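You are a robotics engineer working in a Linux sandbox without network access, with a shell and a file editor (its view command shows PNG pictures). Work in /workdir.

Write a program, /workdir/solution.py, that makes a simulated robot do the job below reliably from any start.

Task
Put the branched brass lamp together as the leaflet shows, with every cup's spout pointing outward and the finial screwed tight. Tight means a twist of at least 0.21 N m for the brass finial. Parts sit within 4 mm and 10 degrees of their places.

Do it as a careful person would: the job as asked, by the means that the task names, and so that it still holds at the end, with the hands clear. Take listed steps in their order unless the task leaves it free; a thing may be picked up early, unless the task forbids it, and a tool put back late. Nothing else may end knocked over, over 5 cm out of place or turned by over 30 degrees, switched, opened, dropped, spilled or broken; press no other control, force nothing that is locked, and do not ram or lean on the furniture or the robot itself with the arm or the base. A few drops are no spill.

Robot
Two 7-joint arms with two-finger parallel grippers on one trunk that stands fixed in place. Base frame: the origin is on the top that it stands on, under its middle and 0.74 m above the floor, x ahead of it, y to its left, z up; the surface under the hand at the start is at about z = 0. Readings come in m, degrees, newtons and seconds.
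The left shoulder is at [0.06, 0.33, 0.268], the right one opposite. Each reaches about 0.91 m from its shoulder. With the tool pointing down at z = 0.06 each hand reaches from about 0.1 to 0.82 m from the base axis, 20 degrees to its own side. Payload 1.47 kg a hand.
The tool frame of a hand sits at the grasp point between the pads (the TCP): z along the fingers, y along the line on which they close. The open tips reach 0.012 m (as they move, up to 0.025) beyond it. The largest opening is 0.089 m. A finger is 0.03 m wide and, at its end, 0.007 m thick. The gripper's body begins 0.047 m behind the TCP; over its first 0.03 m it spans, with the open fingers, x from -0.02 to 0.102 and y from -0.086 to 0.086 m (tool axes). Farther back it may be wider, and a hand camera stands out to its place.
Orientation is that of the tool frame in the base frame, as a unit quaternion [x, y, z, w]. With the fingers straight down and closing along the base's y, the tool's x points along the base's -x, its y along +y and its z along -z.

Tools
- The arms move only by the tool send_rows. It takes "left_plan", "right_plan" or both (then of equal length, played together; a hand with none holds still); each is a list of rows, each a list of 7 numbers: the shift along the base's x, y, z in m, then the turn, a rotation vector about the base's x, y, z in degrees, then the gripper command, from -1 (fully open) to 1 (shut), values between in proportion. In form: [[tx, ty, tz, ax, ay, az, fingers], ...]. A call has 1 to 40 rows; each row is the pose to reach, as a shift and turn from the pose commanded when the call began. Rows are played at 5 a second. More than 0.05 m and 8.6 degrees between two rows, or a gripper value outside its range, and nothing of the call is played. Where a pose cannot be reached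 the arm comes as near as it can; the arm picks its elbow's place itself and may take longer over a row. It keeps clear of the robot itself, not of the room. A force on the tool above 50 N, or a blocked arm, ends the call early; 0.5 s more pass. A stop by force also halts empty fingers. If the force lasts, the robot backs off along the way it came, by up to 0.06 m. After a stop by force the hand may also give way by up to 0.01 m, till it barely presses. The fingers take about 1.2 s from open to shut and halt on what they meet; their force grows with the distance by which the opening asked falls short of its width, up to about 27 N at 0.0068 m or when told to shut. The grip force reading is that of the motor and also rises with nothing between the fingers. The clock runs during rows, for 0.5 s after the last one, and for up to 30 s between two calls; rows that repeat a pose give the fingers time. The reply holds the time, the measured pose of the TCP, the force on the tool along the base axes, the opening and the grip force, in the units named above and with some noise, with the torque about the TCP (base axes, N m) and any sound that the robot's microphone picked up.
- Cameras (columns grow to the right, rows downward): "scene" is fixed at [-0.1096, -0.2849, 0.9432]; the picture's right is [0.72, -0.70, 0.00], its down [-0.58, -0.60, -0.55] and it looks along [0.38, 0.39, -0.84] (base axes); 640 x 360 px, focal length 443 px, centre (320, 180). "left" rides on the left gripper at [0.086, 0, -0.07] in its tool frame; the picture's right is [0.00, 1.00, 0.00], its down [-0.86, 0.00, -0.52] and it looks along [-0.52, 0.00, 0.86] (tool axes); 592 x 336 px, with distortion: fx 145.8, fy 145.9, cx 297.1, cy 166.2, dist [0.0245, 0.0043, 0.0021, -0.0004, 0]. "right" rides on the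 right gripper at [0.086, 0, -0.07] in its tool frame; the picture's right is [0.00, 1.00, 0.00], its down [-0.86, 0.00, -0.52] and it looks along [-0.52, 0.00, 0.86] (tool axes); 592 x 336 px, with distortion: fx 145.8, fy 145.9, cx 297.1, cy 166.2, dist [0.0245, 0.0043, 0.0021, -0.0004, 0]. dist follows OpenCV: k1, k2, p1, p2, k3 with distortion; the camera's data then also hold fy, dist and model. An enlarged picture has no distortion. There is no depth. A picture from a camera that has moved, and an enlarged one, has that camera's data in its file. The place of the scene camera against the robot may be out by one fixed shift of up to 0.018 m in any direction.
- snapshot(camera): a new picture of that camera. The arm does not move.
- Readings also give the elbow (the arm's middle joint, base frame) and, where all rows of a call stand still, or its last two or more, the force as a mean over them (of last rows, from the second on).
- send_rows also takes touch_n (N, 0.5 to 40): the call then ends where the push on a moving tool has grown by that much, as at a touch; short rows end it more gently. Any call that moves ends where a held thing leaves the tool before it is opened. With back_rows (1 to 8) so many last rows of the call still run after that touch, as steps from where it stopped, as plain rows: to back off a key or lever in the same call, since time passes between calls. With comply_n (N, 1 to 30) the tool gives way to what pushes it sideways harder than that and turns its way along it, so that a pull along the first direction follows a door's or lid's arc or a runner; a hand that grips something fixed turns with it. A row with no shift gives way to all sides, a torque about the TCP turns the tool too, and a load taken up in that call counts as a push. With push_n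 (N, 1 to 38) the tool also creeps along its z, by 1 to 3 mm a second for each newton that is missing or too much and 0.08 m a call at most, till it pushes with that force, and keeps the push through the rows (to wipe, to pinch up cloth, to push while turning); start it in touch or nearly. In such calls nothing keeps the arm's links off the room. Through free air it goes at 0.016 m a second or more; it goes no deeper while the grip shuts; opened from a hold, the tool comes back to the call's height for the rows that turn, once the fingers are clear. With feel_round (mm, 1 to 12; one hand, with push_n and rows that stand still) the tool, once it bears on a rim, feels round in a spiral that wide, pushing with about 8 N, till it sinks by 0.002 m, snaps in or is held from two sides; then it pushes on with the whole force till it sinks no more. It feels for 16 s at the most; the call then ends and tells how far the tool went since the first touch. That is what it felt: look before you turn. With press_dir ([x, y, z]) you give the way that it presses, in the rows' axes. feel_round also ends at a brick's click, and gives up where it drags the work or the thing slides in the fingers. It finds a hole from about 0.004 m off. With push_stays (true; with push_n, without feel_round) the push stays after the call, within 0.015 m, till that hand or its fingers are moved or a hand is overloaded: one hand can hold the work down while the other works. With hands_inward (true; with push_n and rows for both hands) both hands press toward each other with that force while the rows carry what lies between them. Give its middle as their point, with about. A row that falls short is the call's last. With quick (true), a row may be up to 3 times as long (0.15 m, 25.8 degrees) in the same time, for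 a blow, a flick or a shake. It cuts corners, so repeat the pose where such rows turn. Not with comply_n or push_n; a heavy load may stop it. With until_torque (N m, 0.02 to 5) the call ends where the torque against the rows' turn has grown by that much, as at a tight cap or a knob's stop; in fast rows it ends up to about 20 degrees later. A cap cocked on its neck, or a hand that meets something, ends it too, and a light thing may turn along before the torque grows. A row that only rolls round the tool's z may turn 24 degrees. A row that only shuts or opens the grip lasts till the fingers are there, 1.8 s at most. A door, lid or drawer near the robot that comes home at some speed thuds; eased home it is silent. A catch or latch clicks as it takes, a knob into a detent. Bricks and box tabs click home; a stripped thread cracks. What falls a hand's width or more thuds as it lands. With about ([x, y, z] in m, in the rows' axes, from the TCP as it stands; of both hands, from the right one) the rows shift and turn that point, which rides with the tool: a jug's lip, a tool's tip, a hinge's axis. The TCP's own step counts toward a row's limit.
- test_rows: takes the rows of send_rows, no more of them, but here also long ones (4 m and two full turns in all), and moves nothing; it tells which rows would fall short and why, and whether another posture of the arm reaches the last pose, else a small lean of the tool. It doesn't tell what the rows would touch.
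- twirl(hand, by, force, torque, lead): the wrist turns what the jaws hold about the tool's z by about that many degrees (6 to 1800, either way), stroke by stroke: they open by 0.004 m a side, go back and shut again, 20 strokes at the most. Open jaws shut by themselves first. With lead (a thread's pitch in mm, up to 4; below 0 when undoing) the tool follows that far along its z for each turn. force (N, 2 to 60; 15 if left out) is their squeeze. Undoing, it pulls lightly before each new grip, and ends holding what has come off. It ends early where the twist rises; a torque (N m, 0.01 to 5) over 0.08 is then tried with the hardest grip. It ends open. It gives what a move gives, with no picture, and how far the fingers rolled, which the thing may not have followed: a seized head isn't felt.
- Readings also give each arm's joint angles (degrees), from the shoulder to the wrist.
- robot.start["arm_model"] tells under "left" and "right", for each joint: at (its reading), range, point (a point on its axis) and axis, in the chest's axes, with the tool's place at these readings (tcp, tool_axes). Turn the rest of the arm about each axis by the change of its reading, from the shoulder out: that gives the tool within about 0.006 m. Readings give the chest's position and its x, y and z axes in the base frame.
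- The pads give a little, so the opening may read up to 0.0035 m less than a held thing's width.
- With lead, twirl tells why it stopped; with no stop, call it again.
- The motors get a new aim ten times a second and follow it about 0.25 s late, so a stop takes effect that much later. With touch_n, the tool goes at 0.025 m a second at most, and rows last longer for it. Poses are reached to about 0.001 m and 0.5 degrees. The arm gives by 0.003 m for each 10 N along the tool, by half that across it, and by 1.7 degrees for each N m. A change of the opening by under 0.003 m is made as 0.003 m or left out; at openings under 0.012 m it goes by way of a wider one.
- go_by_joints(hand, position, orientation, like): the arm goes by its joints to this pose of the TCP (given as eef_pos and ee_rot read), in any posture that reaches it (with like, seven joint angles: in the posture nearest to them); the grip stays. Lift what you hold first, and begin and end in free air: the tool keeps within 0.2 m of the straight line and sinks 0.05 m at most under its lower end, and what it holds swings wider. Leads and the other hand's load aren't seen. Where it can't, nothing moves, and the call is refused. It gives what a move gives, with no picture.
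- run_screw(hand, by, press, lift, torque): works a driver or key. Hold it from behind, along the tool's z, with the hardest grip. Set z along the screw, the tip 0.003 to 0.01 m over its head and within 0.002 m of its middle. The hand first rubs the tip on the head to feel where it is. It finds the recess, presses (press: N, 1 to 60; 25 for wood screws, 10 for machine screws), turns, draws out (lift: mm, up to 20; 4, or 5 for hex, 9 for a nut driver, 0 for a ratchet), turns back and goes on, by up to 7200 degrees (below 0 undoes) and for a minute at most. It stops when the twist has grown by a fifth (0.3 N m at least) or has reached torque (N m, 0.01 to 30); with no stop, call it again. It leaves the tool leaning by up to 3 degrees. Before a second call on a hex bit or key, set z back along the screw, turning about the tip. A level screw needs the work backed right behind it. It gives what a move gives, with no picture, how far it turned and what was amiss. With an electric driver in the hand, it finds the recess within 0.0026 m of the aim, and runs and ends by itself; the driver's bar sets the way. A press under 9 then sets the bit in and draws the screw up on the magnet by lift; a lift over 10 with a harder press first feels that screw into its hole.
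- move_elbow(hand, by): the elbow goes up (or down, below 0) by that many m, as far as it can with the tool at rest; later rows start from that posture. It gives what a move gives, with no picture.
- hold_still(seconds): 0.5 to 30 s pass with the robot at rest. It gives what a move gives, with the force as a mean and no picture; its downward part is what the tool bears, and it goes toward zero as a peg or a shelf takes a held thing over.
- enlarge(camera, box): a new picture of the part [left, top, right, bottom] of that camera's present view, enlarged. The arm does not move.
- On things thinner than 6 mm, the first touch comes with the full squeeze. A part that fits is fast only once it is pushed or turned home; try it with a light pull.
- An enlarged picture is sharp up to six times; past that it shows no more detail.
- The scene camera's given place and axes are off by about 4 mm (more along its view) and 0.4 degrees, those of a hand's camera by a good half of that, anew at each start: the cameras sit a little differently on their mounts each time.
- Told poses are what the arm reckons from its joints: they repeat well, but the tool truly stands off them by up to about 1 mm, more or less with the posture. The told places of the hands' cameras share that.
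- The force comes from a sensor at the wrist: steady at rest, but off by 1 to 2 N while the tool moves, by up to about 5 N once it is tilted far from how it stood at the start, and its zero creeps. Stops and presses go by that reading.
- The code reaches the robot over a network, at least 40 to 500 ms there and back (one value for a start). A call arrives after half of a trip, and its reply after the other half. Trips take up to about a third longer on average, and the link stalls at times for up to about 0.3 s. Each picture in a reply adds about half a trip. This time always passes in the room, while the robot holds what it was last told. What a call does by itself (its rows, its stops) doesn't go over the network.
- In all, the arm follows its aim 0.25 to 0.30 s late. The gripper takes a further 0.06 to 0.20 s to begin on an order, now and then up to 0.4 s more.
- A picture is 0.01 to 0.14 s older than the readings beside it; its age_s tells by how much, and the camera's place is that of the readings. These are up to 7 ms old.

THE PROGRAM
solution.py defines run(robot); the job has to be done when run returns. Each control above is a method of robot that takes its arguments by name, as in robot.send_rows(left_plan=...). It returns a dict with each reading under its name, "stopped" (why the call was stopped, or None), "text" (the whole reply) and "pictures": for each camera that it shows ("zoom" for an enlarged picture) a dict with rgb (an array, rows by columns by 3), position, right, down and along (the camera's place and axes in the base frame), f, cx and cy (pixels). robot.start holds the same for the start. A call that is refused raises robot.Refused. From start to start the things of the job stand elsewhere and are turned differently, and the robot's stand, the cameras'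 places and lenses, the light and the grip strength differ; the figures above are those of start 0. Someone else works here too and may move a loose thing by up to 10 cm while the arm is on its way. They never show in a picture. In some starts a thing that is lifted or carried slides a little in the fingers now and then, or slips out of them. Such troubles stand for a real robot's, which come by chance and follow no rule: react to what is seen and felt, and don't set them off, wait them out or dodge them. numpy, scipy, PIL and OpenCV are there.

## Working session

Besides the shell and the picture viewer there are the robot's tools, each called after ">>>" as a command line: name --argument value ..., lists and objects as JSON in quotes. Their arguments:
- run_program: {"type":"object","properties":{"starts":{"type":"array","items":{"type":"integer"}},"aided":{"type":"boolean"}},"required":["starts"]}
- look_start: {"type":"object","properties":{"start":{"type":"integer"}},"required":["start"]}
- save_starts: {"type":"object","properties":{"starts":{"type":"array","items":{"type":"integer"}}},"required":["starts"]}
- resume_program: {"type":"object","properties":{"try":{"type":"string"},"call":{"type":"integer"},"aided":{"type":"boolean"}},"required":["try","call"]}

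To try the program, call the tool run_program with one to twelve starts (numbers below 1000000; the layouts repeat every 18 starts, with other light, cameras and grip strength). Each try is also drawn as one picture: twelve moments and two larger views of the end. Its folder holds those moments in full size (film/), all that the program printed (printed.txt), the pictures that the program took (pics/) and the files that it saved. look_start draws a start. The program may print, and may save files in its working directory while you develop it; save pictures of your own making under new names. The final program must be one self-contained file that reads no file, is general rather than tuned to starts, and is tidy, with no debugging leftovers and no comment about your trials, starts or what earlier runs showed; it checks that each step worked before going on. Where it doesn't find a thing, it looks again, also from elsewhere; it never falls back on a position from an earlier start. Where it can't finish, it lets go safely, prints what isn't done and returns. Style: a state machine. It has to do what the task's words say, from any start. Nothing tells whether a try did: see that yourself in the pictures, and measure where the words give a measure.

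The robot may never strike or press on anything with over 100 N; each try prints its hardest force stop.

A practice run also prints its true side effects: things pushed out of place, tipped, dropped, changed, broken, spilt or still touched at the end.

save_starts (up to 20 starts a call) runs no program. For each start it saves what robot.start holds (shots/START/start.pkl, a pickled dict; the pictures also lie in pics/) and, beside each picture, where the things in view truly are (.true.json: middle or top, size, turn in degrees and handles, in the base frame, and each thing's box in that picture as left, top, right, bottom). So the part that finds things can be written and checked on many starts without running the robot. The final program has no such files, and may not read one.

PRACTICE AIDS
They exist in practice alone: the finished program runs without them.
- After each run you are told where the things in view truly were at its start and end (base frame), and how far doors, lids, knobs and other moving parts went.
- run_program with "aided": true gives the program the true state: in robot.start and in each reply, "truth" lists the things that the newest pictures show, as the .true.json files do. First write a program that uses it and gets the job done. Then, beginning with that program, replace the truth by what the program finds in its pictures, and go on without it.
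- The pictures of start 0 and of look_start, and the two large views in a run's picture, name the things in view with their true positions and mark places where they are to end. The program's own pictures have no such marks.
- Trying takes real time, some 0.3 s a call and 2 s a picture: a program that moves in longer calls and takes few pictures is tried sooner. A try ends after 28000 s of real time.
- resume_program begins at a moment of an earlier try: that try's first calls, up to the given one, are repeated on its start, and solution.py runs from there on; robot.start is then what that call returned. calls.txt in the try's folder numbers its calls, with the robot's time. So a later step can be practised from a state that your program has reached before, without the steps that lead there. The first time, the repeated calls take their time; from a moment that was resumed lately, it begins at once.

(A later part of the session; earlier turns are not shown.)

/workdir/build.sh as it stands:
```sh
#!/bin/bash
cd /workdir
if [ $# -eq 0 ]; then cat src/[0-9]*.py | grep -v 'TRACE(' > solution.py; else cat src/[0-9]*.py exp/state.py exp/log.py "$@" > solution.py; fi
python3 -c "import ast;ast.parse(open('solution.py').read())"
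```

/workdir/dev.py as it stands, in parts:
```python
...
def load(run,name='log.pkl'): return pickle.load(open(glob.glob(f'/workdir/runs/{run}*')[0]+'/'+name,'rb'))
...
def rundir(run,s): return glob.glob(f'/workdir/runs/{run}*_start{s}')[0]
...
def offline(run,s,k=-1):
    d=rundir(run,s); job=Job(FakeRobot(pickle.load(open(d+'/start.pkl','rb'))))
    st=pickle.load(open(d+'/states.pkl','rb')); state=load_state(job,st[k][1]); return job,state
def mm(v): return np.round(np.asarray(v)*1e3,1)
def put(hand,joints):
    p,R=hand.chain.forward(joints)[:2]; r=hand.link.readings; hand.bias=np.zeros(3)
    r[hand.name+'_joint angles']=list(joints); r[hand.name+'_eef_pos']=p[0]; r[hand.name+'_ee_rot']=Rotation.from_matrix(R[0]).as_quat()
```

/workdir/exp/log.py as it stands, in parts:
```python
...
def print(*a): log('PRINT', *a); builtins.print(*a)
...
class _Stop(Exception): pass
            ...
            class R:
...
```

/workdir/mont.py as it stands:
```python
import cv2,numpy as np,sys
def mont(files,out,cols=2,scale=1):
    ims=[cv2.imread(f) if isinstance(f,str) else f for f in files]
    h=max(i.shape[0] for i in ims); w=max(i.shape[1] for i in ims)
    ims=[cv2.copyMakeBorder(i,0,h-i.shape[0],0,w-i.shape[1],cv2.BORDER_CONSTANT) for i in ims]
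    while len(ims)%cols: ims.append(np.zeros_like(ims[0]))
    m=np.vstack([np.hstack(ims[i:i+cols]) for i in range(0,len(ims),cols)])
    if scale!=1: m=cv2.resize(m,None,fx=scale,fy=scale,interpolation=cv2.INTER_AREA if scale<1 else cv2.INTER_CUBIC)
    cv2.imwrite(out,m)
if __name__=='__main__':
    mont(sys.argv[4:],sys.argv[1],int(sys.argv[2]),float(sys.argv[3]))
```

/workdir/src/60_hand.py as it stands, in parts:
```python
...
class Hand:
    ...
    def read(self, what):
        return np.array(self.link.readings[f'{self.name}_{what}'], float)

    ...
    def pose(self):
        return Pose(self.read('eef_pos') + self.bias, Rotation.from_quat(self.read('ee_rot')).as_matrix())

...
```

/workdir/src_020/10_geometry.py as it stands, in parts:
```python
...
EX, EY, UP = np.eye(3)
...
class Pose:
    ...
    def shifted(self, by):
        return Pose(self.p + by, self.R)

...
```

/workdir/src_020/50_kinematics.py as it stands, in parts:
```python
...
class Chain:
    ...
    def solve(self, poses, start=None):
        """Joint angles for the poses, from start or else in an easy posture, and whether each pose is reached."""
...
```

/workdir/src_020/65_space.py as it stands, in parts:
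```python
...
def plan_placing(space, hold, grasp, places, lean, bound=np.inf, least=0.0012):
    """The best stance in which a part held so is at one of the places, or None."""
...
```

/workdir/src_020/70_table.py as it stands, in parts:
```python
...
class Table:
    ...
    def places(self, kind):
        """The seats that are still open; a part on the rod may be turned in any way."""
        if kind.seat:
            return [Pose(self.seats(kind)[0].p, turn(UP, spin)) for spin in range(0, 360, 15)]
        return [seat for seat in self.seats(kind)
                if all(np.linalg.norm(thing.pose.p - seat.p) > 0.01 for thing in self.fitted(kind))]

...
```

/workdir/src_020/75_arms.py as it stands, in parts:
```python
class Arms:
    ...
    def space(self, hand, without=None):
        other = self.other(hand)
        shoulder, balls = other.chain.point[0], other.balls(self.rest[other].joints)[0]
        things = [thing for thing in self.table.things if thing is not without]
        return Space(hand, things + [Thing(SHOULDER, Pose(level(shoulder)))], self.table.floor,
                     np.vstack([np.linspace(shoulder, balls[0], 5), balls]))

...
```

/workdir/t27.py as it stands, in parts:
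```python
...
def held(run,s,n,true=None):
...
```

>>> resume_program --try "020_start30" --call 524

```text
start 30: the program ran to its end; ended at 823 s after 25 calls; force stops 0; side effects: none; picture: runs/022_start30/film.png
truly, at the start (base frame, m): brass lamp foot middle [0.336, 0.062, 0.118], turned -86.0 degrees; thick brass stem middle [0.432, 0.257, 0.029], turned -89.0 degrees; brass hub middle [0.432, 0.352, 0.014], turned -89.0 degrees; slim brass stem middle [0.43, 0.442, 0.034], turned -89.0 degrees; wide brass ring middle [0.327, 0.246, 0.011], turned -89.0 degrees; brass oil dish middle [0.422, -0.15, 0.016], turned -90.0 degrees; small brass bead middle [0.438, -0.255, 0.012], turned -90.0 degrees; lamp arm middle [0.26, -0.346, 0.03], turned 75.0 degrees; oil cup middle [0.26, -0.195, 0.02], turned 0.0 degrees; lamp arm middle [0.315, -0.297, 0.034], turned -90.0 degrees; oil cup middle [0.26, -0.122, 0.02], turned 0.0 degrees; lamp arm middle [0.171, -0.272, 0.009], turned -16.0 degrees; oil cup middle [0.327, -0.16, 0.02], turned 0.0 degrees; lamp arm middle [0.293, 0.509, 0.011], turned 64.0 degrees; oil cup middle [0.255, 0.317, 0.02], turned 1.0 degrees; lamp arm middle [0.414, 0.522, 0.019], turned 122.0 degrees
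truly, at the end (base frame, m): brass lamp foot middle [0.336, 0.062, 0.118], turned -86.0 degrees; thick brass stem middle [0.336, 0.062, 0.065], turned -14.0 degrees; brass hub middle [0.335, 0.062, 0.1], turned 31.0 degrees; slim brass stem middle [0.336, 0.062, 0.14], turned -86.0 degrees; wide brass ring middle [0.327, 0.246, 0.011], turned -89.0 degrees; brass oil dish middle [0.422, -0.15, 0.016], turned -90.0 degrees; small brass bead middle [0.438, -0.255, 0.012], turned -90.0 degrees; lamp arm middle [0.281, 0.092, 0.116], turned 151.0 degrees; oil cup middle [0.26, -0.195, 0.02], turned 0.0 degrees; lamp arm middle [0.39, 0.031, 0.116], turned -29.0 degrees; oil cup middle [0.26, -0.122, 0.02], turned 0.0 degrees; lamp arm middle [0.282, 0.03, 0.116], turned -149.0 degrees; oil cup middle [0.327, -0.16, 0.02], turned 0.0 degrees; lamp arm middle [0.389, 0.094, 0.116], turned 31.0 degrees; oil cup middle [0.255, 0.317, 0.02], turned 1.0 degrees; lamp arm middle [0.337, -0.001, 0.116], turned -89.0 degrees
```

```bash
cd /workdir && cut -c1-200 runs/022_start30/log.txt | tail -22; ./build.sh exp/e0.py
```

```text
 STATE plug right arm 9 cpu 0.0 price 0.5 lean 10 az -60 q [ 58. -11.  -1. 144.  13.  43. 108.]
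 795.3 #528    fit foot [0] found 0.95 n 83 [335.7  62.3 118. ] moved [ 0.4 -1.6  0. ] [-0.  -0.1 -0. ]
 799.3 #531    regard arm 1 found 0.91 n 180 grip [ 1.9 -0.2 16.1] moved [ 0.6  0.  -0.6] [-0.1 -0.2 -0.3] w 22.4
 799.3 #531    fit hub [1] found 0.90 n 114 [335.1  63.1  99.4] moved [-0.1  0.7 -0.2] [-0.  0. -0.]
 801.9 #534    regard arm 2 found 0.94 n 177 grip [ 2.1 -0.2 15.9] moved [ 0.2 -0.  -0.2] [-0.2 -0.2 -0.1] w 22.4
 801.9 #534    fit hub [1, 2] found 0.96 n 201 [335.   63.8  99. ] moved [-0.1  0.7 -0.4] [-0.1  0.  -0.1]
 807.3 #537    call send_rows {'touch_n': 2.5} [252.6  15.7 164.7] F [-0.2, -0.2, -0.3] M [-0.15, 0.09, -0.01] w 0.0224 | row 3: TOUCH 
 808.6 #538    call send_rows {'touch_n': 2.5} [252.5  14.9 164.5] F [0.1, 0.3, 0.0] M [-0.18, 0.05, -0.01] w 0.0224 | row 2: TOUCH 
 808.6 #538    entry off [-0.2 -0.1  1.6] [ 0.  -0.1  0.1] short 9.5 F [0.1 0.3 0. ] M [-0.18  0.05 -0.01]
 808.6 #539    regard arm 3 found 0.94 n 178 grip [ 2.1 -0.2 15.8] moved [-0.  0. -0.] [0.1 0.  0. ] w 22.4
 814.0 #542    entry off [ 0.6 -0.3 -7.7] [ 0.1 -0.1  0.1] short 0.1 F [ 0.4  0.8 -0.4] M [-0.13  0.03  0.01]
 814.0 #543    regard arm 4 found 0.88 n 185 grip [ 1.9 -0.1 16.1] moved [-0.2  0.1  0.2] [0.1 0.2 0.1] w 22.7
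 814.0 #543    round off [-0.7 -1.6 -8. ] [-0.  -0.2 -0.1] short 0.0 F [ 0.4  0.8 -0.4] M [-0.13  0.03  0.01]
 816.6 #544    call send_rows {'touch_n': 3} [252.4  13.9 150. ] F [-0.4, 0.7, 0.3] M [-0.17, -0.03, 0.01] w 0.0227 | row 5: TOUCH 
 818.0 #545    call send_rows {'touch_n': 3} [251.9  13.9 149.6] F [-0.1, 1.1, -1.0] M [-0.17, 0.02, 0.02] w 0.0227 | row 3: TOUCH 
 818.0 #545    seated off [-0.6 -1.7  1.3] [-0.1 -0.3 -0.2] short 0.0 F [-0.1  1.1 -1. ] M [-0.17  0.02  0.02]
 818.0 #546    regard arm 5 found 0.88 n 184 grip [ 1.6 -0.1 16.2] moved [-0.3  0.   0.2] [0.7 0.2 0.2] w 22.7
 818.0 #546 STATE let_go right arm 9 cpu 1.0 
 822.3 #549    fit arm [6] found 0.93 n 172 [281.2  30.3 116.9] moved [-0.6 -2.5 -0. ] [ 1.4 -2.6  0.8]
 822.3 #549 STATE choose right arm 10 cpu 0.1 
```

>>> run_program --starts '[37,38,40,42,52,48,47,46]'

```text
start 37: the program ran to its end; ended at 1184 s after 797 calls; force stops 0; side effects: none; picture: runs/023_start37/film.png
truly, at the start (base frame, m): brass lamp foot middle [0.295, -0.07, 0.118], turned -55.0 degrees; thick brass stem middle [0.435, 0.12, 0.029], turned -90.0 degrees; brass hub middle [0.438, 0.215, 0.014], turned -90.0 degrees; slim brass stem middle [0.438, 0.305, 0.034], turned -90.0 degrees; wide brass ring middle [0.33, 0.112, 0.011], turned -90.0 degrees; brass oil dish middle [0.398, -0.293, 0.016], turned -86.0 degrees; small brass bead middle [0.422, -0.397, 0.012], turned -86.0 degrees; lamp arm middle [0.525, -0.427, 0.018], turned 147.0 degrees; oil cup middle [0.24, -0.35, 0.02], turned 4.0 degrees; lamp arm middle [0.268, -0.519, 0.021], turned 149.0 degrees; oil cup middle [0.235, -0.277, 0.02], turned 4.0 degrees; lamp arm middle [0.382, -0.56, 0.018], turned -125.0 degrees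; oil cup middle [0.304, -0.31, 0.02], turned 4.0 degrees; lamp arm middle [0.225, 0.364, 0.027], turned -112.0 degrees; oil cup middle [0.26, 0.185, 0.02], turned 0.0 degrees; lamp arm middle [0.531, 0.291, 0.018], turned 151.0 degrees
truly, at the end (base frame, m): brass lamp foot middle [0.295, -0.07, 0.118], turned -55.0 degrees; thick brass stem middle [0.296, -0.07, 0.065], turned 0.0 degrees; brass hub middle [0.295, -0.071, 0.1], turned -77.0 degrees; slim brass stem middle [0.296, -0.07, 0.14], turned -138.0 degrees; wide brass ring middle [0.296, -0.07, 0.177], turned -130.0 degrees; brass oil dish middle [0.296, -0.07, 0.196], turned -96.0 degrees; small brass bead middle [0.296, -0.07, 0.216], turned 24.0 degrees; lamp arm middle [0.28, -0.01, 0.116], turned 103.0 degrees; oil cup middle [0.195, -0.041, 0.139], turned 165.0 degrees; lamp arm middle [0.25, -0.114, 0.116], turned -137.0 degrees; oil cup middle [0.37, 0.0, 0.139], turned 43.0 degrees; lamp arm middle [0.235, -0.053, 0.116], turned 163.0 degrees; oil cup middle [0.271, 0.03, 0.139], turned 102.0 degrees; lamp arm middle [0.309, -0.132, 0.116], turned -77.0 degrees; oil cup middle [0.219, -0.142, 0.139], turned -138.0 degrees; lamp arm middle [0.34, -0.028, 0.116], turned 43.0 degrees
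The lamp is put together and its finial is tight.

start 38: the program ran to its end; ended at 1445 s after 1065 calls; force stops 0; side effects: none; picture: runs/023_start38/film.png
truly, at the start (base frame, m): brass lamp foot middle [0.31, 0.11, 0.118], turned -76.0 degrees; thick brass stem middle [0.435, 0.27, 0.029], turned -90.0 degrees; brass hub middle [0.438, 0.365, 0.014], turned -90.0 degrees; slim brass stem middle [0.438, 0.455, 0.034], turned -90.0 degrees; wide brass ring middle [0.33, 0.262, 0.011], turned -90.0 degrees; brass oil dish middle [0.422, -0.15, 0.016], turned -90.0 degrees; small brass bead middle [0.438, -0.255, 0.012], turned -90.0 degrees; lamp arm middle [0.238, -0.336, 0.014], turned -25.0 degrees; oil cup middle [0.26, -0.195, 0.02], turned 0.0 degrees; lamp arm middle [0.298, -0.042, 0.018], turned -22.0 degrees; oil cup middle [0.26, -0.122, 0.02], turned 0.0 degrees; lamp arm middle [0.369, -0.337, 0.022], turned -127.0 degrees; oil cup middle [0.327, -0.16, 0.02], turned 0.0 degrees; lamp arm middle [0.187, 0.491, 0.019], turned -174.0 degrees; oil cup middle [0.26, 0.335, 0.02], turned 0.0 degrees; lamp arm middle [0.362, 0.416, 0.026], turned 59.0 degrees
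truly, at the end (base frame, m): brass lamp foot middle [0.31, 0.11, 0.118], turned -76.0 degrees; thick brass stem middle [0.31, 0.11, 0.065], turned -35.0 degrees; brass hub middle [0.311, 0.11, 0.1], turned -119.0 degrees; slim brass stem middle [0.311, 0.11, 0.14], turned -90.0 degrees; wide brass ring middle [0.31, 0.109, 0.177], turned 179.0 degrees; brass oil dish middle [0.311, 0.11, 0.196], turned -66.0 degrees; small brass bead middle [0.311, 0.11, 0.216], turned -90.0 degrees; lamp arm middle [0.248, 0.109, 0.116], turned -179.0 degrees; oil cup middle [0.258, 0.199, 0.139], turned 123.0 degrees; lamp arm middle [0.373, 0.111, 0.116], turned 1.0 degrees; oil cup middle [0.361, 0.2, 0.139], turned 62.0 degrees; lamp arm middle [0.279, 0.163, 0.116], turned 121.0 degrees; oil cup middle [0.207, 0.109, 0.139], turned -180.0 degrees; lamp arm middle [0.342, 0.056, 0.116], turned -59.0 degrees; oil cup middle [0.26, 0.019, 0.139], turned -121.0 degrees; lamp arm middle [0.341, 0.164, 0.116], turned 61.0 degrees
carry: the right hand cannot reach its goal
carry: the right hand cannot reach its goal
carry: the right hand cannot reach its goal
pick: the finial is not where it was
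The lamp is put together and its finial is tight.

start 40: the program ran to its end; ended at 1403 s after 1027 calls; force stops 0; side effects: none; picture: runs/023_start40/film.png
truly, at the start (base frame, m): brass lamp foot middle [0.309, 0.018, 0.118], turned -90.0 degrees; thick brass stem middle [0.366, 0.202, 0.029], turned -96.0 degrees; brass hub middle [0.38, 0.296, 0.014], turned -96.0 degrees; slim brass stem middle [0.39, 0.385, 0.034], turned -96.0 degrees; wide brass ring middle [0.261, 0.206, 0.011], turned -96.0 degrees; brass oil dish middle [0.36, -0.173, 0.016], turned -93.0 degrees; small brass bead middle [0.371, -0.279, 0.012], turned -93.0 degrees; lamp arm middle [0.175, -0.307, 0.032], turned -67.0 degrees; oil cup middle [0.196, -0.209, 0.02], turned -3.0 degrees; lamp arm middle [0.246, -0.314, 0.034], turned -93.0 degrees; oil cup middle [0.2, -0.136, 0.02], turned -3.0 degrees; lamp arm middle [0.431, -0.415, 0.018], turned 14.0 degrees; oil cup middle [0.265, -0.178, 0.02], turned -3.0 degrees; lamp arm middle [0.216, 0.387, 0.034], turned 84.0 degrees; oil cup middle [0.2, 0.286, 0.02], turned -6.0 degrees; lamp arm middle [0.361, 0.401, 0.013], turned 63.0 degrees
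truly, at the end (base frame, m): brass lamp foot middle [0.309, 0.018, 0.118], turned -90.0 degrees; thick brass stem middle [0.31, 0.017, 0.065], turned -81.0 degrees; brass hub middle [0.309, 0.017, 0.1], turned -30.0 degrees; slim brass stem middle [0.31, 0.018, 0.14], turned -98.0 degrees; wide brass ring middle [0.31, 0.018, 0.177], turned -158.0 degrees; brass oil dish middle [0.31, 0.018, 0.196], turned -36.0 degrees; small brass bead middle [0.31, 0.018, 0.216], turned -109.0 degrees; lamp arm middle [0.309, -0.045, 0.116], turned -90.0 degrees; oil cup middle [0.219, -0.034, 0.139], turned -152.0 degrees; lamp arm middle [0.363, -0.014, 0.116], turned -30.0 degrees; oil cup middle [0.399, -0.035, 0.139], turned -29.0 degrees; lamp arm middle [0.309, 0.08, 0.116], turned 90.0 degrees; oil cup middle [0.399, 0.069, 0.139], turned 32.0 degrees; lamp arm middle [0.363, 0.049, 0.116], turned 30.0 degrees; oil cup middle [0.22, 0.07, 0.139], turned 148.0 degrees; lamp arm middle [0.255, -0.013, 0.116], turned -150.0 degrees
carry: go_by_joints was refused: it found no way there; nothing moved
carry: go_by_joints was refused: it found no way there; nothing moved
The lamp is put together and its finial is tight.

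start 42: the program ran to its end; ended at 1239 s after 940 calls; force stops 0; side effects: none; picture: runs/023_start42/film.png
truly, at the start (base frame, m): brass lamp foot middle [0.28, 0.015, 0.118], turned -106.0 degrees; thick brass stem middle [0.386, 0.218, 0.029], turned -90.0 degrees; brass hub middle [0.389, 0.313, 0.014], turned -90.0 degrees; slim brass stem middle [0.389, 0.403, 0.034], turned -90.0 degrees; wide brass ring middle [0.281, 0.21, 0.011], turned -90.0 degrees; brass oil dish middle [0.372, -0.196, 0.016], turned -88.0 degrees; small brass bead middle [0.392, -0.3, 0.012], turned -88.0 degrees; lamp arm middle [0.129, -0.19, 0.018], turned -95.0 degrees; oil cup middle [0.212, -0.247, 0.02], turned 2.0 degrees; lamp arm middle [0.485, -0.373, 0.018], turned -79.0 degrees; oil cup middle [0.209, -0.174, 0.02], turned 2.0 degrees; lamp arm middle [0.207, -0.434, 0.022], turned -47.0 degrees; oil cup middle [0.278, -0.209, 0.02], turned 2.0 degrees; lamp arm middle [0.174, 0.473, 0.018], turned 11.0 degrees; oil cup middle [0.212, 0.283, 0.02], turned 0.0 degrees; lamp arm middle [0.466, 0.448, 0.018], turned -106.0 degrees
truly, at the end (base frame, m): brass lamp foot middle [0.28, 0.015, 0.118], turned -106.0 degrees; thick brass stem middle [0.28, 0.014, 0.065], turned -15.0 degrees; brass hub middle [0.279, 0.015, 0.1], turned -90.0 degrees; slim brass stem middle [0.28, 0.015, 0.14], turned -88.0 degrees; wide brass ring middle [0.28, 0.015, 0.177], turned -157.0 degrees; brass oil dish middle [0.28, 0.016, 0.196], turned -67.0 degrees; small brass bead middle [0.281, 0.015, 0.216], turned 33.0 degrees; lamp arm middle [0.333, 0.046, 0.116], turned 30.0 degrees; oil cup middle [0.189, -0.036, 0.139], turned -152.0 degrees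; lamp arm middle [0.333, -0.016, 0.116], turned -30.0 degrees; oil cup middle [0.369, -0.037, 0.139], turned -30.0 degrees; lamp arm middle [0.279, 0.077, 0.116], turned 90.0 degrees; oil cup middle [0.279, 0.119, 0.139], turned 90.0 degrees; lamp arm middle [0.225, -0.016, 0.116], turned -150.0 degrees; oil cup middle [0.19, 0.067, 0.139], turned 150.0 degrees; lamp arm middle [0.225, 0.047, 0.116], turned 150.0 degrees
choose: no arm is in sight
The lamp is put together and its finial is tight.

start 52: the program ran to its end; ended at 1571 s after 1035 calls; force stops 0; side effects: none; picture: runs/023_start52/film.png
truly, at the start (base frame, m): brass lamp foot middle [0.354, 0.091, 0.118], turned -79.0 degrees; thick brass stem middle [0.452, 0.252, 0.029], turned -89.0 degrees; brass hub middle [0.453, 0.347, 0.014], turned -89.0 degrees; slim brass stem middle [0.451, 0.437, 0.034], turned -89.0 degrees; wide brass ring middle [0.347, 0.241, 0.011], turned -89.0 degrees; brass oil dish middle [0.422, -0.15, 0.016], turned -90.0 degrees; small brass bead middle [0.438, -0.255, 0.012], turned -90.0 degrees; lamp arm middle [0.265, -0.297, 0.034], turned -90.0 degrees; oil cup middle [0.26, -0.195, 0.02], turned 0.0 degrees; lamp arm middle [0.376, -0.421, 0.018], turned 139.0 degrees; oil cup middle [0.26, -0.122, 0.02], turned 0.0 degrees; lamp arm middle [0.187, -0.269, 0.019], turned -161.0 degrees; oil cup middle [0.327, -0.16, 0.02], turned 0.0 degrees; lamp arm middle [0.308, 0.498, 0.022], turned 14.0 degrees; oil cup middle [0.276, 0.313, 0.02], turned 1.0 degrees; lamp arm middle [0.207, 0.287, 0.018], turned -70.0 degrees
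truly, at the end (base frame, m): brass lamp foot middle [0.354, 0.091, 0.118], turned -79.0 degrees; thick brass stem middle [0.354, 0.09, 0.065], turned 3.0 degrees; brass hub middle [0.353, 0.091, 0.1], turned 45.0 degrees; slim brass stem middle [0.353, 0.091, 0.14], turned -85.0 degrees; wide brass ring middle [0.353, 0.091, 0.177], turned -160.0 degrees; brass oil dish middle [0.354, 0.091, 0.196], turned -96.0 degrees; small brass bead middle [0.354, 0.091, 0.216], turned -84.0 degrees; lamp arm middle [0.413, 0.075, 0.116], turned -15.0 degrees; oil cup middle [0.253, 0.118, 0.139], turned 166.0 degrees; lamp arm middle [0.337, 0.151, 0.116], turned 105.0 degrees; oil cup middle [0.38, -0.009, 0.139], turned -75.0 degrees; lamp arm middle [0.397, 0.135, 0.116], turned 45.0 degrees; oil cup middle [0.326, 0.191, 0.139], turned 104.0 degrees; lamp arm middle [0.309, 0.047, 0.116], turned -135.0 degrees; oil cup middle [0.28, 0.018, 0.139], turned -136.0 degrees; lamp arm middle [0.369, 0.031, 0.116], turned -75.0 degrees
pick: the right hand fell short of its goal
pick: the dish slipped
The lamp is put together and its finial is tight.

start 48: the program ran to its end; ended at 1540 s after 1230 calls; force stops 0; side effects: none; picture: runs/023_start48/film.png
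truly, at the start (base frame, m): brass lamp foot middle [0.336, 0.062, 0.118], turned -86.0 degrees; thick brass stem middle [0.432, 0.257, 0.029], turned -89.0 degrees; brass hub middle [0.432, 0.352, 0.014], turned -89.0 degrees; slim brass stem middle [0.43, 0.442, 0.034], turned -89.0 degrees; wide brass ring middle [0.327, 0.246, 0.011], turned -89.0 degrees; brass oil dish middle [0.422, -0.15, 0.016], turned -90.0 degrees; small brass bead middle [0.438, -0.255, 0.012], turned -90.0 degrees; lamp arm middle [0.26, -0.346, 0.03], turned 75.0 degrees; oil cup middle [0.26, -0.195, 0.02], turned 0.0 degrees; lamp arm middle [0.315, -0.297, 0.034], turned -90.0 degrees; oil cup middle [0.26, -0.122, 0.02], turned 0.0 degrees; lamp arm middle [0.171, -0.272, 0.009], turned -16.0 degrees; oil cup middle [0.327, -0.16, 0.02], turned 0.0 degrees; lamp arm middle [0.293, 0.509, 0.011], turned 64.0 degrees; oil cup middle [0.255, 0.317, 0.02], turned 1.0 degrees; lamp arm middle [0.414, 0.522, 0.019], turned 122.0 degrees
truly, at the end (base frame, m): brass lamp foot middle [0.336, 0.062, 0.118], turned -86.0 degrees; thick brass stem middle [0.337, 0.062, 0.065], turned -79.0 degrees; brass hub middle [0.336, 0.062, 0.1], turned -31.0 degrees; slim brass stem middle [0.337, 0.062, 0.14], turned -42.0 degrees; wide brass ring middle [0.336, 0.061, 0.177], turned -158.0 degrees; brass oil dish middle [0.336, 0.062, 0.196], turned -19.0 degrees; small brass bead middle [0.336, 0.062, 0.216], turned 33.0 degrees; lamp arm middle [0.283, 0.094, 0.116], turned 149.0 degrees; oil cup middle [0.247, 0.115, 0.139], turned 149.0 degrees; lamp arm middle [0.39, 0.029, 0.116], turned -31.0 degrees; oil cup middle [0.427, 0.112, 0.139], turned 31.0 degrees; lamp arm middle [0.282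, 0.031, 0.116], turned -151.0 degrees; oil cup middle [0.338, 0.165, 0.139], turned 88.0 degrees; lamp arm middle [0.391, 0.092, 0.116], turned 29.0 degrees; oil cup middle [0.246, 0.011, 0.139], turned -149.0 degrees; lamp arm middle [0.335, -0.001, 0.116], turned -91.0 degrees
pick: the slim stem slipped
pick: the arm slipped
set_down: the arm slipped
pick: the cup slipped
The lamp is put together and its finial is tight.

start 47: the program ran to its end; ended at 1485 s after 1098 calls; force stops 0; side effects: none; picture: runs/023_start47/film.png
truly, at the start (base frame, m): brass lamp foot middle [0.361, 0.054, 0.118], turned -54.0 degrees; thick brass stem middle [0.422, 0.244, 0.029], turned -93.0 degrees; brass hub middle [0.43, 0.339, 0.014], turned -93.0 degrees; slim brass stem middle [0.434, 0.429, 0.034], turned -93.0 degrees; wide brass ring middle [0.316, 0.242, 0.011], turned -93.0 degrees; brass oil dish middle [0.415, -0.134, 0.016], turned -86.0 degrees; small brass bead middle [0.438, -0.237, 0.012], turned -86.0 degrees; lamp arm middle [0.282, -0.366, 0.018], turned 1.0 degrees; oil cup middle [0.256, -0.189, 0.02], turned 4.0 degrees; lamp arm middle [0.436, -0.363, 0.022], turned -164.0 degrees; oil cup middle [0.252, -0.116, 0.02], turned 4.0 degrees; lamp arm middle [0.279, -0.286, 0.016], turned 168.0 degrees; oil cup middle [0.321, -0.15, 0.02], turned 4.0 degrees; lamp arm middle [0.181, 0.448, 0.019], turned 169.0 degrees; oil cup middle [0.25, 0.318, 0.02], turned -3.0 degrees; lamp arm middle [0.377, 0.532, 0.018], turned -132.0 degrees
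truly, at the end (base frame, m): brass lamp foot middle [0.361, 0.054, 0.118], turned -54.0 degrees; thick brass stem middle [0.361, 0.054, 0.065], turned -35.0 degrees; brass hub middle [0.361, 0.055, 0.1], turned -178.0 degrees; slim brass stem middle [0.362, 0.054, 0.14], turned -92.0 degrees; wide brass ring middle [0.362, 0.054, 0.177], turned -74.0 degrees; brass oil dish middle [0.362, 0.054, 0.196], turned -36.0 degrees; small brass bead middle [0.362, 0.055, 0.216], turned -70.0 degrees; lamp arm middle [0.328, 0.108, 0.116], turned 122.0 degrees; oil cup middle [0.307, 0.143, 0.139], turned 121.0 degrees; lamp arm middle [0.394, 0.001, 0.116], turned -58.0 degrees; oil cup middle [0.465, 0.058, 0.139], turned 4.0 degrees; lamp arm middle [0.299, 0.053, 0.116], turned -178.0 degrees; oil cup middle [0.416, -0.034, 0.139], turned -57.0 degrees; lamp arm middle [0.39, 0.109, 0.116], turned 62.0 degrees; oil cup middle [0.257, 0.051, 0.139], turned -178.0 degrees; lamp arm middle [0.331, 0.0, 0.116], turned -118.0 degrees
the arm is not where it was put
pick: the fingers missed the ring
The lamp is put together and its finial is tight.

start 46: the program ran to its end; ended at 1368 s after 904 calls; force stops 0; side effects: none; picture: runs/023_start46/film.png
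truly, at the start (base frame, m): brass lamp foot middle [0.246, 0.139, 0.118], turned -71.0 degrees; thick brass stem middle [0.391, 0.313, 0.029], turned -87.0 degrees; brass hub middle [0.388, 0.408, 0.014], turned -87.0 degrees; slim brass stem middle [0.383, 0.498, 0.034], turned -87.0 degrees; wide brass ring middle [0.286, 0.299, 0.011], turned -87.0 degrees; brass oil dish middle [0.357, -0.061, 0.016], turned -86.0 degrees; small brass bead middle [0.38, -0.165, 0.012], turned -86.0 degrees; lamp arm middle [0.409, 0.055, 0.018], turned 89.0 degrees; oil cup middle [0.199, -0.117, 0.02], turned 4.0 degrees; oil cup middle [0.194, -0.044, 0.02], turned 4.0 degrees; lamp arm middle [0.464, -0.146, 0.018], turned -93.0 degrees; oil cup middle [0.263, -0.078, 0.02], turned 4.0 degrees; oil cup middle [0.212, 0.367, 0.02], turned 3.0 degrees; lamp arm middle [0.261, 0.472, 0.034], turned 93.0 degrees; oil cup middle [0.217, 0.295, 0.02], turned 3.0 degrees; lamp arm middle [0.374, 0.548, 0.025], turned -9.0 degrees
truly, at the end (base frame, m): brass lamp foot middle [0.246, 0.139, 0.118], turned -71.0 degrees; thick brass stem middle [0.246, 0.139, 0.065], turned 170.0 degrees; brass hub middle [0.245, 0.139, 0.1], turned -152.0 degrees; slim brass stem middle [0.246, 0.139, 0.14], turned -108.0 degrees; wide brass ring middle [0.246, 0.139, 0.177], turned 172.0 degrees; brass oil dish middle [0.246, 0.14, 0.196], turned -126.0 degrees; small brass bead middle [0.246, 0.14, 0.216], turned -87.0 degrees; lamp arm middle [0.301, 0.168, 0.116], turned 28.0 degrees; oil cup middle [0.249, 0.243, 0.139], turned 89.0 degrees; lamp arm middle [0.243, 0.077, 0.116], turned -92.0 degrees; oil cup middle [0.334, 0.085, 0.139], turned -30.0 degrees; lamp arm middle [0.19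, 0.11, 0.116], turned -152.0 degrees; oil cup middle [0.337, 0.188, 0.139], turned 27.0 degrees; lamp arm middle [0.193, 0.173, 0.116], turned 148.0 degrees; oil cup middle [0.154, 0.091, 0.139], turned -153.0 degrees; lamp arm middle [0.298, 0.106, 0.116], turned -32.0 degrees
The lamp is put together and its finial is tight.
```

```bash
cd /workdir && cp -r src src_023; for s in 38; do echo == $s; grep -E '^ *[0-9]+\.[0-9] #' runs/023_start$s/log.txt | grep -n -B7 -A3 'PRINT' | grep -E 'STATE|PRINT|regard' | cut -c1-200; done; for s in 37 38 40 42 52 48 47 46; do echo $s $(grep -c ' entry ' runs/023_start$s/log.txt) $(grep -c ' round off' runs/023_start$s/log.txt) $(grep -c 'feel_round' runs/023_start$s/log.txt); done
```

```text
== 38
420- 749.7 #566    regard cup 104 found 0.94 n 201 grip [-0.1 -0.2 14.6] moved [-0.2 -0.2 -0.3] [-0.4  0.1 -0.7] w 40.8
421- 749.7 #566 STATE carry right cup 15 cpu 0.6 
422: 749.7 #566 PRINT carry: the right hand cannot reach its goal
423- 749.7 #566 STATE recover right cup 15 cpu 0.0 
425- 755.2 #574    regard cup 105 found 0.92 n 201 grip [-0.2 -0.1 14.8] moved [-0.2  0.1  0.2] [-0.3 -0.1 -0.3] w 40.8
426- 755.2 #574 STATE carry right cup 15 cpu 0.2 
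427: 755.2 #574 PRINT carry: the right hand cannot reach its goal
428- 755.2 #574 STATE recover right cup 15 cpu 0.0 
430- 761.8 #582    regard cup 106 found 0.98 n 201 grip [-0.2 -0.1 14.8] moved [ 0.  0. -0.] [0.1 0.1 0.2] w 40.8
470- 811.4 #665 STATE carry right cup 15 cpu 7.6 
471: 823.7 #668 PRINT carry: the right hand cannot reach its goal
472- 823.7 #668 STATE recover right cup 15 cpu 0.1 
474- 825.3 #675    regard cup 115 found 0.88 n 202 grip [-0.3 -0.1 15. ] moved [-0.1 -0.   0.2] [-0.   0.1 -0.4] w 40.8
582-1087.4 #849 STATE choose right finial 19 cpu 0.5 
583-1087.4 #849 STATE pick right finial 19 cpu 0.1 price 0.4 lean -0 az -15 q [  3.  24.   0. 121.  -0.  35.  18.] at [ 564.7 -304.6   29.3] tilt 0 hold 0
586:1095.2 #855 PRINT pick: the finial is not where it was
587-1095.2 #855 STATE survey right finial 19 cpu 0.2 
670-1433.5 #1062 STATE choose right finial 20 cpu 6.3 
671:1445.4 #1065 PRINT The lamp is put together and its finial is tight.
37 19 1 1
38 22 4 1
40 20 2 1
42 22 4 1
52 20 2 1
48 21 4 2
47 20 2 1
46 22 4 1
```

```bash
cd /workdir && cat src/65*.py src/50*.py
```

```text
# ---------------------------------------------------------------- planning

FAR = 0.03
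LINK_RADIUS = 0.068
RUN_UP, PUSH = 0.02, 0.035


def box_gaps(points, boxes):
    """How far the nearest of the points is from each box, up to FAR; below 0 inside."""
    points = points[np.all((points > boxes[..., 0].min(0) - FAR) & (points < boxes[..., 1].max(0) + FAR), axis=1)]
    beyond = [np.abs(points[:, k] - boxes[:, k].mean(1)[:, None]) - np.diff(boxes[:, k]) / 2 for k in range(3)]
    return np.maximum(np.maximum(beyond[0], beyond[1]), beyond[2]).min(1, initial=FAR)


def way_up(pose):
    """Upward, as far as that lies in the plane of the finger pads."""
    return unit(UP - pose.R[:, 1] * pose.R[2, 1])


class Space:
    """What stands in the way of a hand and its arm."""

    def __init__(self, hand, things, floor, other):
        points = np.vstack([thing.points for thing in things])
        self.points = points[points[:, 2] > TRAY_FLOOR + 0.002]
        self.tree = cKDTree(self.points)
        self.hand, self.floor = hand, floor
        self.other = cKDTree(other)

    def hand_gaps(self, pose, width, shifts=np.zeros((1, 3))):
        """The room round the fingers and round the rest of the hand, for each shift of a pose."""
        boxes = hand_boxes(width)
        lowest = pose.p[2] + (boxes * pose.R[2, :, None]).min(2).sum(1) - self.floor(pose.p)
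        local = (self.points[np.abs(self.points[:, 1] - pose.p[1]) < 0.21] - pose.p) @ pose.R
        for shift in shifts:
            gaps = np.minimum(box_gaps(local - shift @ pose.R, boxes), lowest + shift[2])
            yield gaps[:4].min(), gaps[4:].min()

    def arm_gap(self, joints):
        balls = self.hand.balls(joints).reshape(-1, 3)
        things = self.tree.query(balls, distance_upper_bound=0.2)[0].min() - LINK_RADIUS
        return min(things, balls[:, 2].min() - LINK_RADIUS, self.other.query(balls)[0].min() - 2.4 * LINK_RADIUS)

    def crowding(self, pose, joints, width, least=0.0012):
        """A price for how tight it is at a pose and on the way up from it; endless where that is blocked."""
        lifts = np.array([0, 0.012, 0.025, 0.045, 0.07, 0.1, 0.14, 0.18])
        shifts = np.outer(np.minimum(lifts, 0.06), way_up(pose)) + np.outer(np.maximum(lifts - 0.06, 0), UP)
        room = np.full(2, FAR)
        for gaps in self.hand_gaps(pose, width, shifts):
            room = np.minimum(room, gaps)
            if room[0] < least or room[1] < least + 0.002:
                return np.inf
        arm = self.arm_gap(joints)
        if arm < 4 * least:
            return np.inf
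        return float((np.maximum(1 - np.r_[room, arm] / [0.005, 0.016, 0.04], 0) ** 2) @ [3, 3, 3])

    def ladder(self, pose, joints, heights):
        """For each height, the pose raised to it or as near to it as the arm can go, with its joint angles."""
        for z in heights:
            raised = Pose([*pose.p[:2], z], pose.R)
            if 0 < z - pose.p[2] < 0.04:
                found, reached = self.hand.chain.solve([raised], [joints])
                if reached[0] and found[0, 3] > 30 and self.arm_gap(found) > 0.005:
                    pose, joints = raised, found[0]
            yield pose, joints

    def passage(self, postures):
        """The least room round the arm, the hand and its load on the way through some postures."""
        path = np.vstack([np.linspace(a, b, int(np.abs(b - a).max() / 3) + 2) for a, b in zip(postures, postures[1:])])
        room = self.arm_gap(path)
        for p, R in zip(*self.hand.chain.forward(path)[:2]):
            room = min(room, *next(self.hand_gaps(Pose(p, R), max(self.hand.width, 0.03))))
            if self.hand.held:
                load = (Pose(p, R) * self.hand.grasp)(self.hand.held.kind.cloud[::5])
                room = min(room, self.tree.query(load, distance_upper_bound=FAR)[0].min())
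        return room


class Stance:
    """A pose of a hand, the joint angles for it and a price for how awkward it is."""

    def __init__(self, pose, joints, price, number):
        self.pose, self.joints, self.price, self.number = pose, joints, price, number
        self.hold, self.place = None, None


def stances(hand, poses, prices=0.0):
    """Stances for those of the poses that point downward and are in reach, the cheapest first."""
    if not poses:
        return []
    p, R = np.array([pose.p for pose in poses]), np.array([pose.R for pose in poses])
    lean = np.degrees(np.arccos(np.clip(-R[:, 2, 2], -1, 1)))
    usable = np.flatnonzero(lean < 58)
    if not len(usable):
        return []
    prices = prices + 0.5 * (lean / 40) ** 2
    for pose in hand.failed:
        prices = prices + 2 * (np.linalg.norm(p - pose.p, axis=1) < 0.03) * ((R * pose.R).sum((1, 2)) > 2.8)
    joints, reached = hand.chain.solve([poses[k] for k in usable])
    prices = prices[usable] + (((joints - [0, 10, 0, 100, 0, 85, 0]) / [130, 95, 80, 65, 110, 72, 175]) ** 4).sum(1)
    return [Stance(poses[usable[k]], joints[k], prices[k], usable[k]) for k in np.argsort(prices)
            if reached[k] and joints[k, 5] > 8]


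class Grip:
    """A pose of the tool in the frame of a part. Grips of one family differ only by their spin."""

    def __init__(self, hold, aside, share, lean, spin):
        R = hold.axes @ facing(spin, lean)
        self.pose = Pose(hold.point + R @ [-aside, 0, share * hold.depth - tip_reach(hold.width)], R)
        self.hold, self.family = hold, (hold, aside, share, lean)
        self.lean = angle(R[:, 2], -UP)
        self.price = hold.spins[spin] + 40 * abs(aside) + 1.8 * (1 - share)


@lru_cache(maxsize=None)
def grips(kind):
    """The ways to grip a part; a finial that is gripped from straight above has to lie on the tool's axis."""
    shifts = [(aside, share) for aside in (0, 0.008, -0.008) for share in (1, 0.6)] + [(0.011, 0.45), (-0.011, 0.45)]
    return [Grip(hold, aside, share, lean, spin) for hold in kind.holds for aside, share in shifts
            for lean in range(-180, 180, 10) for spin in hold.spins if not (kind is FINIAL and aside and not lean)]


@lru_cache(maxsize=None)
def only_pads_touch(kind, grip):
    gaps = box_gaps(grip.pose.inv()(kind.cloud), hand_boxes(grip.hold.width))
    return gaps[:4].min() > -0.0008 and gaps[4:].min() > 0.004


def plan_placing(space, hold, grasp, places, lean, bound=np.inf, least=0.0012):
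    """The best stance in which a part held so is at one of the places, or None."""
    best = None
    if angle(grasp.R[:, 2], -UP) <= lean:
        for stance in stances(space.hand, [place * grasp.inv() for place in places]):
            if stance.price >= bound:
                break
            stance.price += space.crowding(stance.pose, stance.joints, hold.width + JAW_ROOM, least)
            if stance.price < bound:
                stance.place, best, bound = places[stance.number], stance, stance.price
    return best


def plan_picking(before, after, thing, places, lean, bound):
    """The best stance in which to take a thing so that it can be put at one of the places, or None."""
    kind, best, tried = thing.kind, None, {}
    any_spin = kind.seat and all(place.tilt < 1 for place in places)
    choices = [grip for grip in grips(kind) if grip.lean <= lean and places]
    for stance in stances(before.hand, [thing.pose * grip.pose for grip in choices],
                          np.array([grip.price for grip in choices])):
        grip = choices[stance.number]
        key = grip.family if any_spin else grip
        if stance.price >= bound:
            break
        if (key in tried and tried[key] is None) or not only_pads_touch(kind, grip):
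            continue
        stance.price += before.crowding(stance.pose, stance.joints, grip.hold.width + JAW_ROOM)
        if stance.price < bound and key not in tried:
            tried[key] = plan_placing(after, grip.hold, grip.pose.inv(), places, lean,
                                      bound - stance.price * (not any_spin))
        if tried.get(key) and stance.price + tried[key].price < bound:
            stance.price += tried[key].price
            stance.hold, best, bound = grip.hold, stance, stance.price
    return best


def plan_pushing(before, after, thing, bound):
    """The best stance from which the shut fingers can push a thing toward more room, or None."""
    def cramped(place):
        return np.exp(-np.linalg.norm(level(after.points - place), axis=1) / 0.03).sum()

    points = thing.points
    low, top = points[:, 2].min(), points[:, 2].max()
    pushes = []
    for way in map(towards, range(0, 360, 30)):
        rough = np.mean([after.tree.query(points[::5] + t * PUSH * way)[0].min() < 0.002 for t in (0.3, 0.6, 1)])
        price = 3 * rough + 6 * cramped(thing.middle + PUSH * way) / cramped(thing.middle)
        for z in (0.6 * top + 0.4 * low, top - 0.005):
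            beside = points[(points[:, 2] > z) & (np.abs((points - thing.middle) @ np.cross(UP, way)) < 0.015)]
            if len(beside):
                tip = Pose(level(thing.middle + (((beside - thing.middle) @ way).min() - RUN_UP) * way) + z * UP)
                pushes += [(tip * Pose(R=facing(azimuth, lean)) * Pose(-tip_reach(0) * UP), way, price)
                           for azimuth in range(0, 360, 30) for lean in (0, -25, 25, -45, 45)]
    best = None
    for stance in stances(before.hand, [push[0] for push in pushes], np.array([push[2] for push in pushes])):
        if stance.price >= bound:
            break
        stance.price += before.crowding(stance.pose, stance.joints, 0, 0.003)
        end = stance.pose.shifted((RUN_UP + PUSH) * pushes[stance.number][1])
        gaps = (min(next(after.hand_gaps(pose, 0))) for pose in between(stance.pose, end, 6))
        if stance.price < bound and min(gaps) > 0.003:
            joints, reached = before.hand.chain.solve([end], [stance.joints])
            if reached[0] and after.arm_gap(joints) > 0.005:
                stance.place, best, bound = end, stance, stance.price
    return best


def open_to_slanted_grip(space, kind, places):
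    """Some of the places at which a lying part can be gripped at a slant, from where it can be stood upright."""
    slanted = [grip for grip in grips(kind) if grip.hold.width == kind.holds[0].width and 35 < grip.lean < 55]
    pairs = [(place, grip) for place in places for grip in slanted
             if abs(place.R[2] @ grip.pose.R[:, 1]) < 0.05 and only_pads_touch(kind, grip)]
    good = []
    for stance in stances(space.hand, [place * grip.pose for place, grip in pairs]):
        place, grip = pairs[stance.number]
        if len(good) < 16 and stance.price < 3 and place not in good:
            if space.crowding(stance.pose, stance.joints, grip.hold.width + JAW_ROOM, 0.003) < 3:
                good.append(place)
    return good


# ---------------------------------------------------------------- kinematics

class Chain:
    """The joints of one robot arm. All methods work on many postures at once."""

    EASY = np.array([0, -20, 0, 120, 0, 80, 0.0])
    CARE = np.array([0.6, 0.3, 1, 0.1, 0.5, 0.1, 0])

    def __init__(self, model, chest):
        self.zero = np.array(model['at'], float)
        self.low, self.high = np.array(model['range'], float).T + [[4], [-4]]
        self.point = chest(model['point'])
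        self.axis = unit(np.array(model['axis']) @ chest.R.T)
        self.tool = chest * Pose(model['tcp'], square(np.transpose(model['tool_axes'])))
        self.skew = np.cross(np.eye(3), self.axis[:, None])

    def forward(self, joints):
        """Tool positions and rotations, and each joint's point and axis."""
        a = np.radians(np.atleast_2d(joints) - self.zero)[..., None, None]
        steps = np.eye(3) + np.sin(a) * self.skew + (1 - np.cos(a)) * (self.skew @ self.skew)
        R, shift = np.tile(np.eye(3), (len(a), 1, 1)), 0
        points, axes = [], []
        for i in range(7):
            points.append(R @ self.point[i] + shift)
            axes.append(R @ self.axis[i])
            R = R @ steps[:, i]
            shift = points[i] - R @ self.point[i]
        return R @ self.tool.p + shift, R @ self.tool.R, np.stack(points, 1), np.stack(axes, 1)

    def solve(self, poses, start=None):
        """Joint angles for the poses, from start or else in an easy posture, and whether each pose is reached."""
        goal = np.array([pose.p for pose in poses])
        axes_wanted = np.array([pose.R for pose in poses])
        away = goal - 0.2 * axes_wanted[:, :, 2] - self.point[0]
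        liked = np.tile(self.EASY, (len(poses), 1))
        liked[:, 0] = np.degrees(np.arctan2(away[:, 1], away[:, 0])) * self.axis[0, 2]
        joints = liked.copy() if start is None else np.array(start, float)
        rounds = 24 if start is None else 10
        for k in range(rounds + 1):
            p, R, points, axes = self.forward(joints)
            miss = np.c_[goal - p, 0.3 * Rotation.from_matrix(axes_wanted @ R.swapaxes(1, 2)).as_rotvec()]
            if k == rounds:
                break
            J = np.concatenate([np.cross(axes, p[:, None] - points), 0.3 * axes], 2).swapaxes(1, 2)
            drift = 0.3 * self.CARE * np.radians(liked - joints) * (start is None and k < rounds - 5)
            rest = miss - np.einsum('ijk,ik->ij', J, drift)
            step = drift + np.einsum('ikj,ik->ij', J, np.linalg.solve(J @ J.swapaxes(1, 2) + 1e-4 * np.eye(6),
                                                                    rest[..., None])[..., 0])
            step[:, :6] /= np.maximum(1, np.abs(step[:, :6]).max(1, keepdims=True) / 0.4)
            joints += np.degrees(step)
            joints[:, :6] = np.clip(joints[:, :6], self.low[:6], self.high[:6])
            if start is None:
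                joints[:, 6] = wrap(joints[:, 6])
        return joints, (np.linalg.norm(miss, axis=1) < 0.001) & (np.abs(joints[:, 6]) < self.high[6] - 4)
```

```bash
cd /workdir && grep -E '^ *[0-9]+\.[0-9] #' runs/023_start38/log.txt | awk '{split($2,a,"#"); if (a[2]>=550 && a[2]<=720) print}' | grep -E 'STATE|PRINT' | cut -c1-200; cat > t20.py <<'E'
exec(open('dev.py').read())
d=rundir('023',38); st=pickle.load(open(d+'/states.pkl','rb'))
for k,(c,s) in enumerate(st):
    if c in (566,665) and s['state']=='carry':
        job,state=offline('023',38,k); hand=job.hand
        for h,e in zip(job.arms.hands,s['hands']): put(h,np.array(e['joints']))
        kind=hand.held.kind
        S=plan_placing(job.arms.space(hand),hand.hold,hand.grasp,job.table.places(kind),kind.lean+6,least=0.0004)
        print(c,S.price,S.joints,mm(S.pose.p),S.pose.yaw,S.pose.R[2,0], hand.chain.low,hand.chain.high)
        for z in np.arange(0,0.16,0.02):
            print(z,*hand.chain.solve([S.pose.shifted(z*UP)],[S.joints]))
E
python3 t20.py
```

```text
 721.8 #552 STATE let_go right cup 14 cpu 0.4 
 725.2 #555 STATE choose right cup 15 cpu 0.3 
 725.2 #555 STATE pick right cup 15 cpu 5.4 price 2.8 lean 20 az -46 q [ 24. -16.  -2. 169.  29.  39.  43.] at [ 257.  -196.1   19.1] tilt 0 hold 0
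 749.7 #566 STATE carry right cup 15 cpu 0.6 
 749.7 #566 PRINT carry: the right hand cannot reach its goal
 749.7 #566 STATE recover right cup 15 cpu 0.0 
 755.2 #574 STATE carry right cup 15 cpu 0.2 
 755.2 #574 PRINT carry: the right hand cannot reach its goal
 755.2 #574 STATE recover right cup 15 cpu 0.0 
 761.8 #582 STATE survey right cup 15 cpu 0.3 
 811.4 #665 STATE carry right cup 15 cpu 7.6 
 823.7 #668 PRINT carry: the right hand cannot reach its goal
 823.7 #668 STATE recover right cup 15 cpu 0.1 
 825.3 #675 STATE set_down right cup 15 cpu 0.3 
 842.5 #689 STATE choose right cup 15 cpu 0.9 
 842.5 #689 STATE pick right cup 15 cpu 0.6 price 0.7 lean 0 az 14 q [-35.   8.  -0. 143.  -1.  29. -48.] at [ 393.8 -556.4   15.6] tilt 0 hold 0
 854.9 #697 STATE carry right cup 15 cpu 0.5 
 865.1 #702 STATE plug right cup 15 cpu 0.4 price 0.1 lean 2 az 105 q [ 70.  21.  -0.  98.  -2.  61. -35.]
 875.6 #714 STATE let_go right cup 15 cpu 0.4 
 878.9 #717 STATE choose right cup 16 cpu 0.1 
 878.9 #717 STATE pick left ring 16 cpu 6.5 price 3.5 lean 20 az 75 q [  5.  -7.  -0. 163.  38.  33.  46.] at [328.5 263.1  11. ] tilt 0 hold 0
566 0.9234970789614407 [70.9386 42.3696 -0.5833 64.3027 -2.7746 94.83   -4.2639] [261.5 200.1 168.1] 74.68243349573483 -0.36935843220904274 [-171. -112. -171.    1. -171.  -91. -171.] [171. 114. 171. 177. 171. 174. 171.]
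0.0 [[70.9386 42.3696 -0.5833 64.3027 -2.7746 94.83   -4.2639]] [ True]
0.02 [[70.9579 42.1212 -0.6034 61.4536 -2.7797 97.9239 -4.4151]] [ True]
0.04 [[ 70.9775  42.2148  -0.6282  58.0353  -2.7899 101.2447  -4.5806]] [ True]
0.06 [[ 70.9967  42.7456  -0.6596  53.8752  -2.8066 104.8697  -4.766 ]] [ True]
0.08 [[ 71.0146  43.8979  -0.7007  48.6353  -2.8317 108.9523  -4.9819]] [ True]
0.1 [[ 71.0282  46.1417  -0.7609  41.4486  -2.8688 113.8891  -5.255 ]] [ True]
0.12 [[ 71.023   53.0168  -0.9489  25.7735  -2.9064 122.6717  -5.7846]] [ True]
0.14 [[ 71.3196  50.3379  -1.8875  27.7515  -2.2635 123.1998  -6.0553]] [False]
665 0.9990085472348169 [70.9749 42.4981 -0.5426 64.0633 -2.5711 94.9577 -4.0172] [260.1 201.  168.2] 74.50788844827878 -0.3692678800933182 [-171. -112. -171.    1. -171.  -91. -171.] [171. 114. 171. 177. 171. 174. 171.]
0.0 [[70.9749 42.4981 -0.5426 64.0633 -2.5711 94.9577 -4.0172]] [ True]
0.02 [[70.9927 42.2605 -0.5614 61.1965 -2.5759 98.0591 -4.1578]] [ True]
0.04 [[ 71.0108  42.3686  -0.5847  57.7534  -2.5856 101.3907  -4.3119]] [ True]
0.06 [[ 71.0286  42.9207  -0.6142  53.5559  -2.6012 105.0324  -4.4847]] [ True]
0.08 [[ 71.045   44.1089  -0.653   48.2514  -2.6248 109.1445  -4.6865]] [ True]
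0.1 [[ 71.0572  46.4348  -0.7103  40.9143  -2.6596 114.1503  -4.9438]] [ True]
0.12 [[ 71.0568  54.2179  -0.9545  23.553   -2.6582 123.6855  -5.4905]] [ True]
0.14 [[ 71.3423  50.5314  -1.8219  27.4035  -2.047  123.3839  -5.6982]] [False]
```

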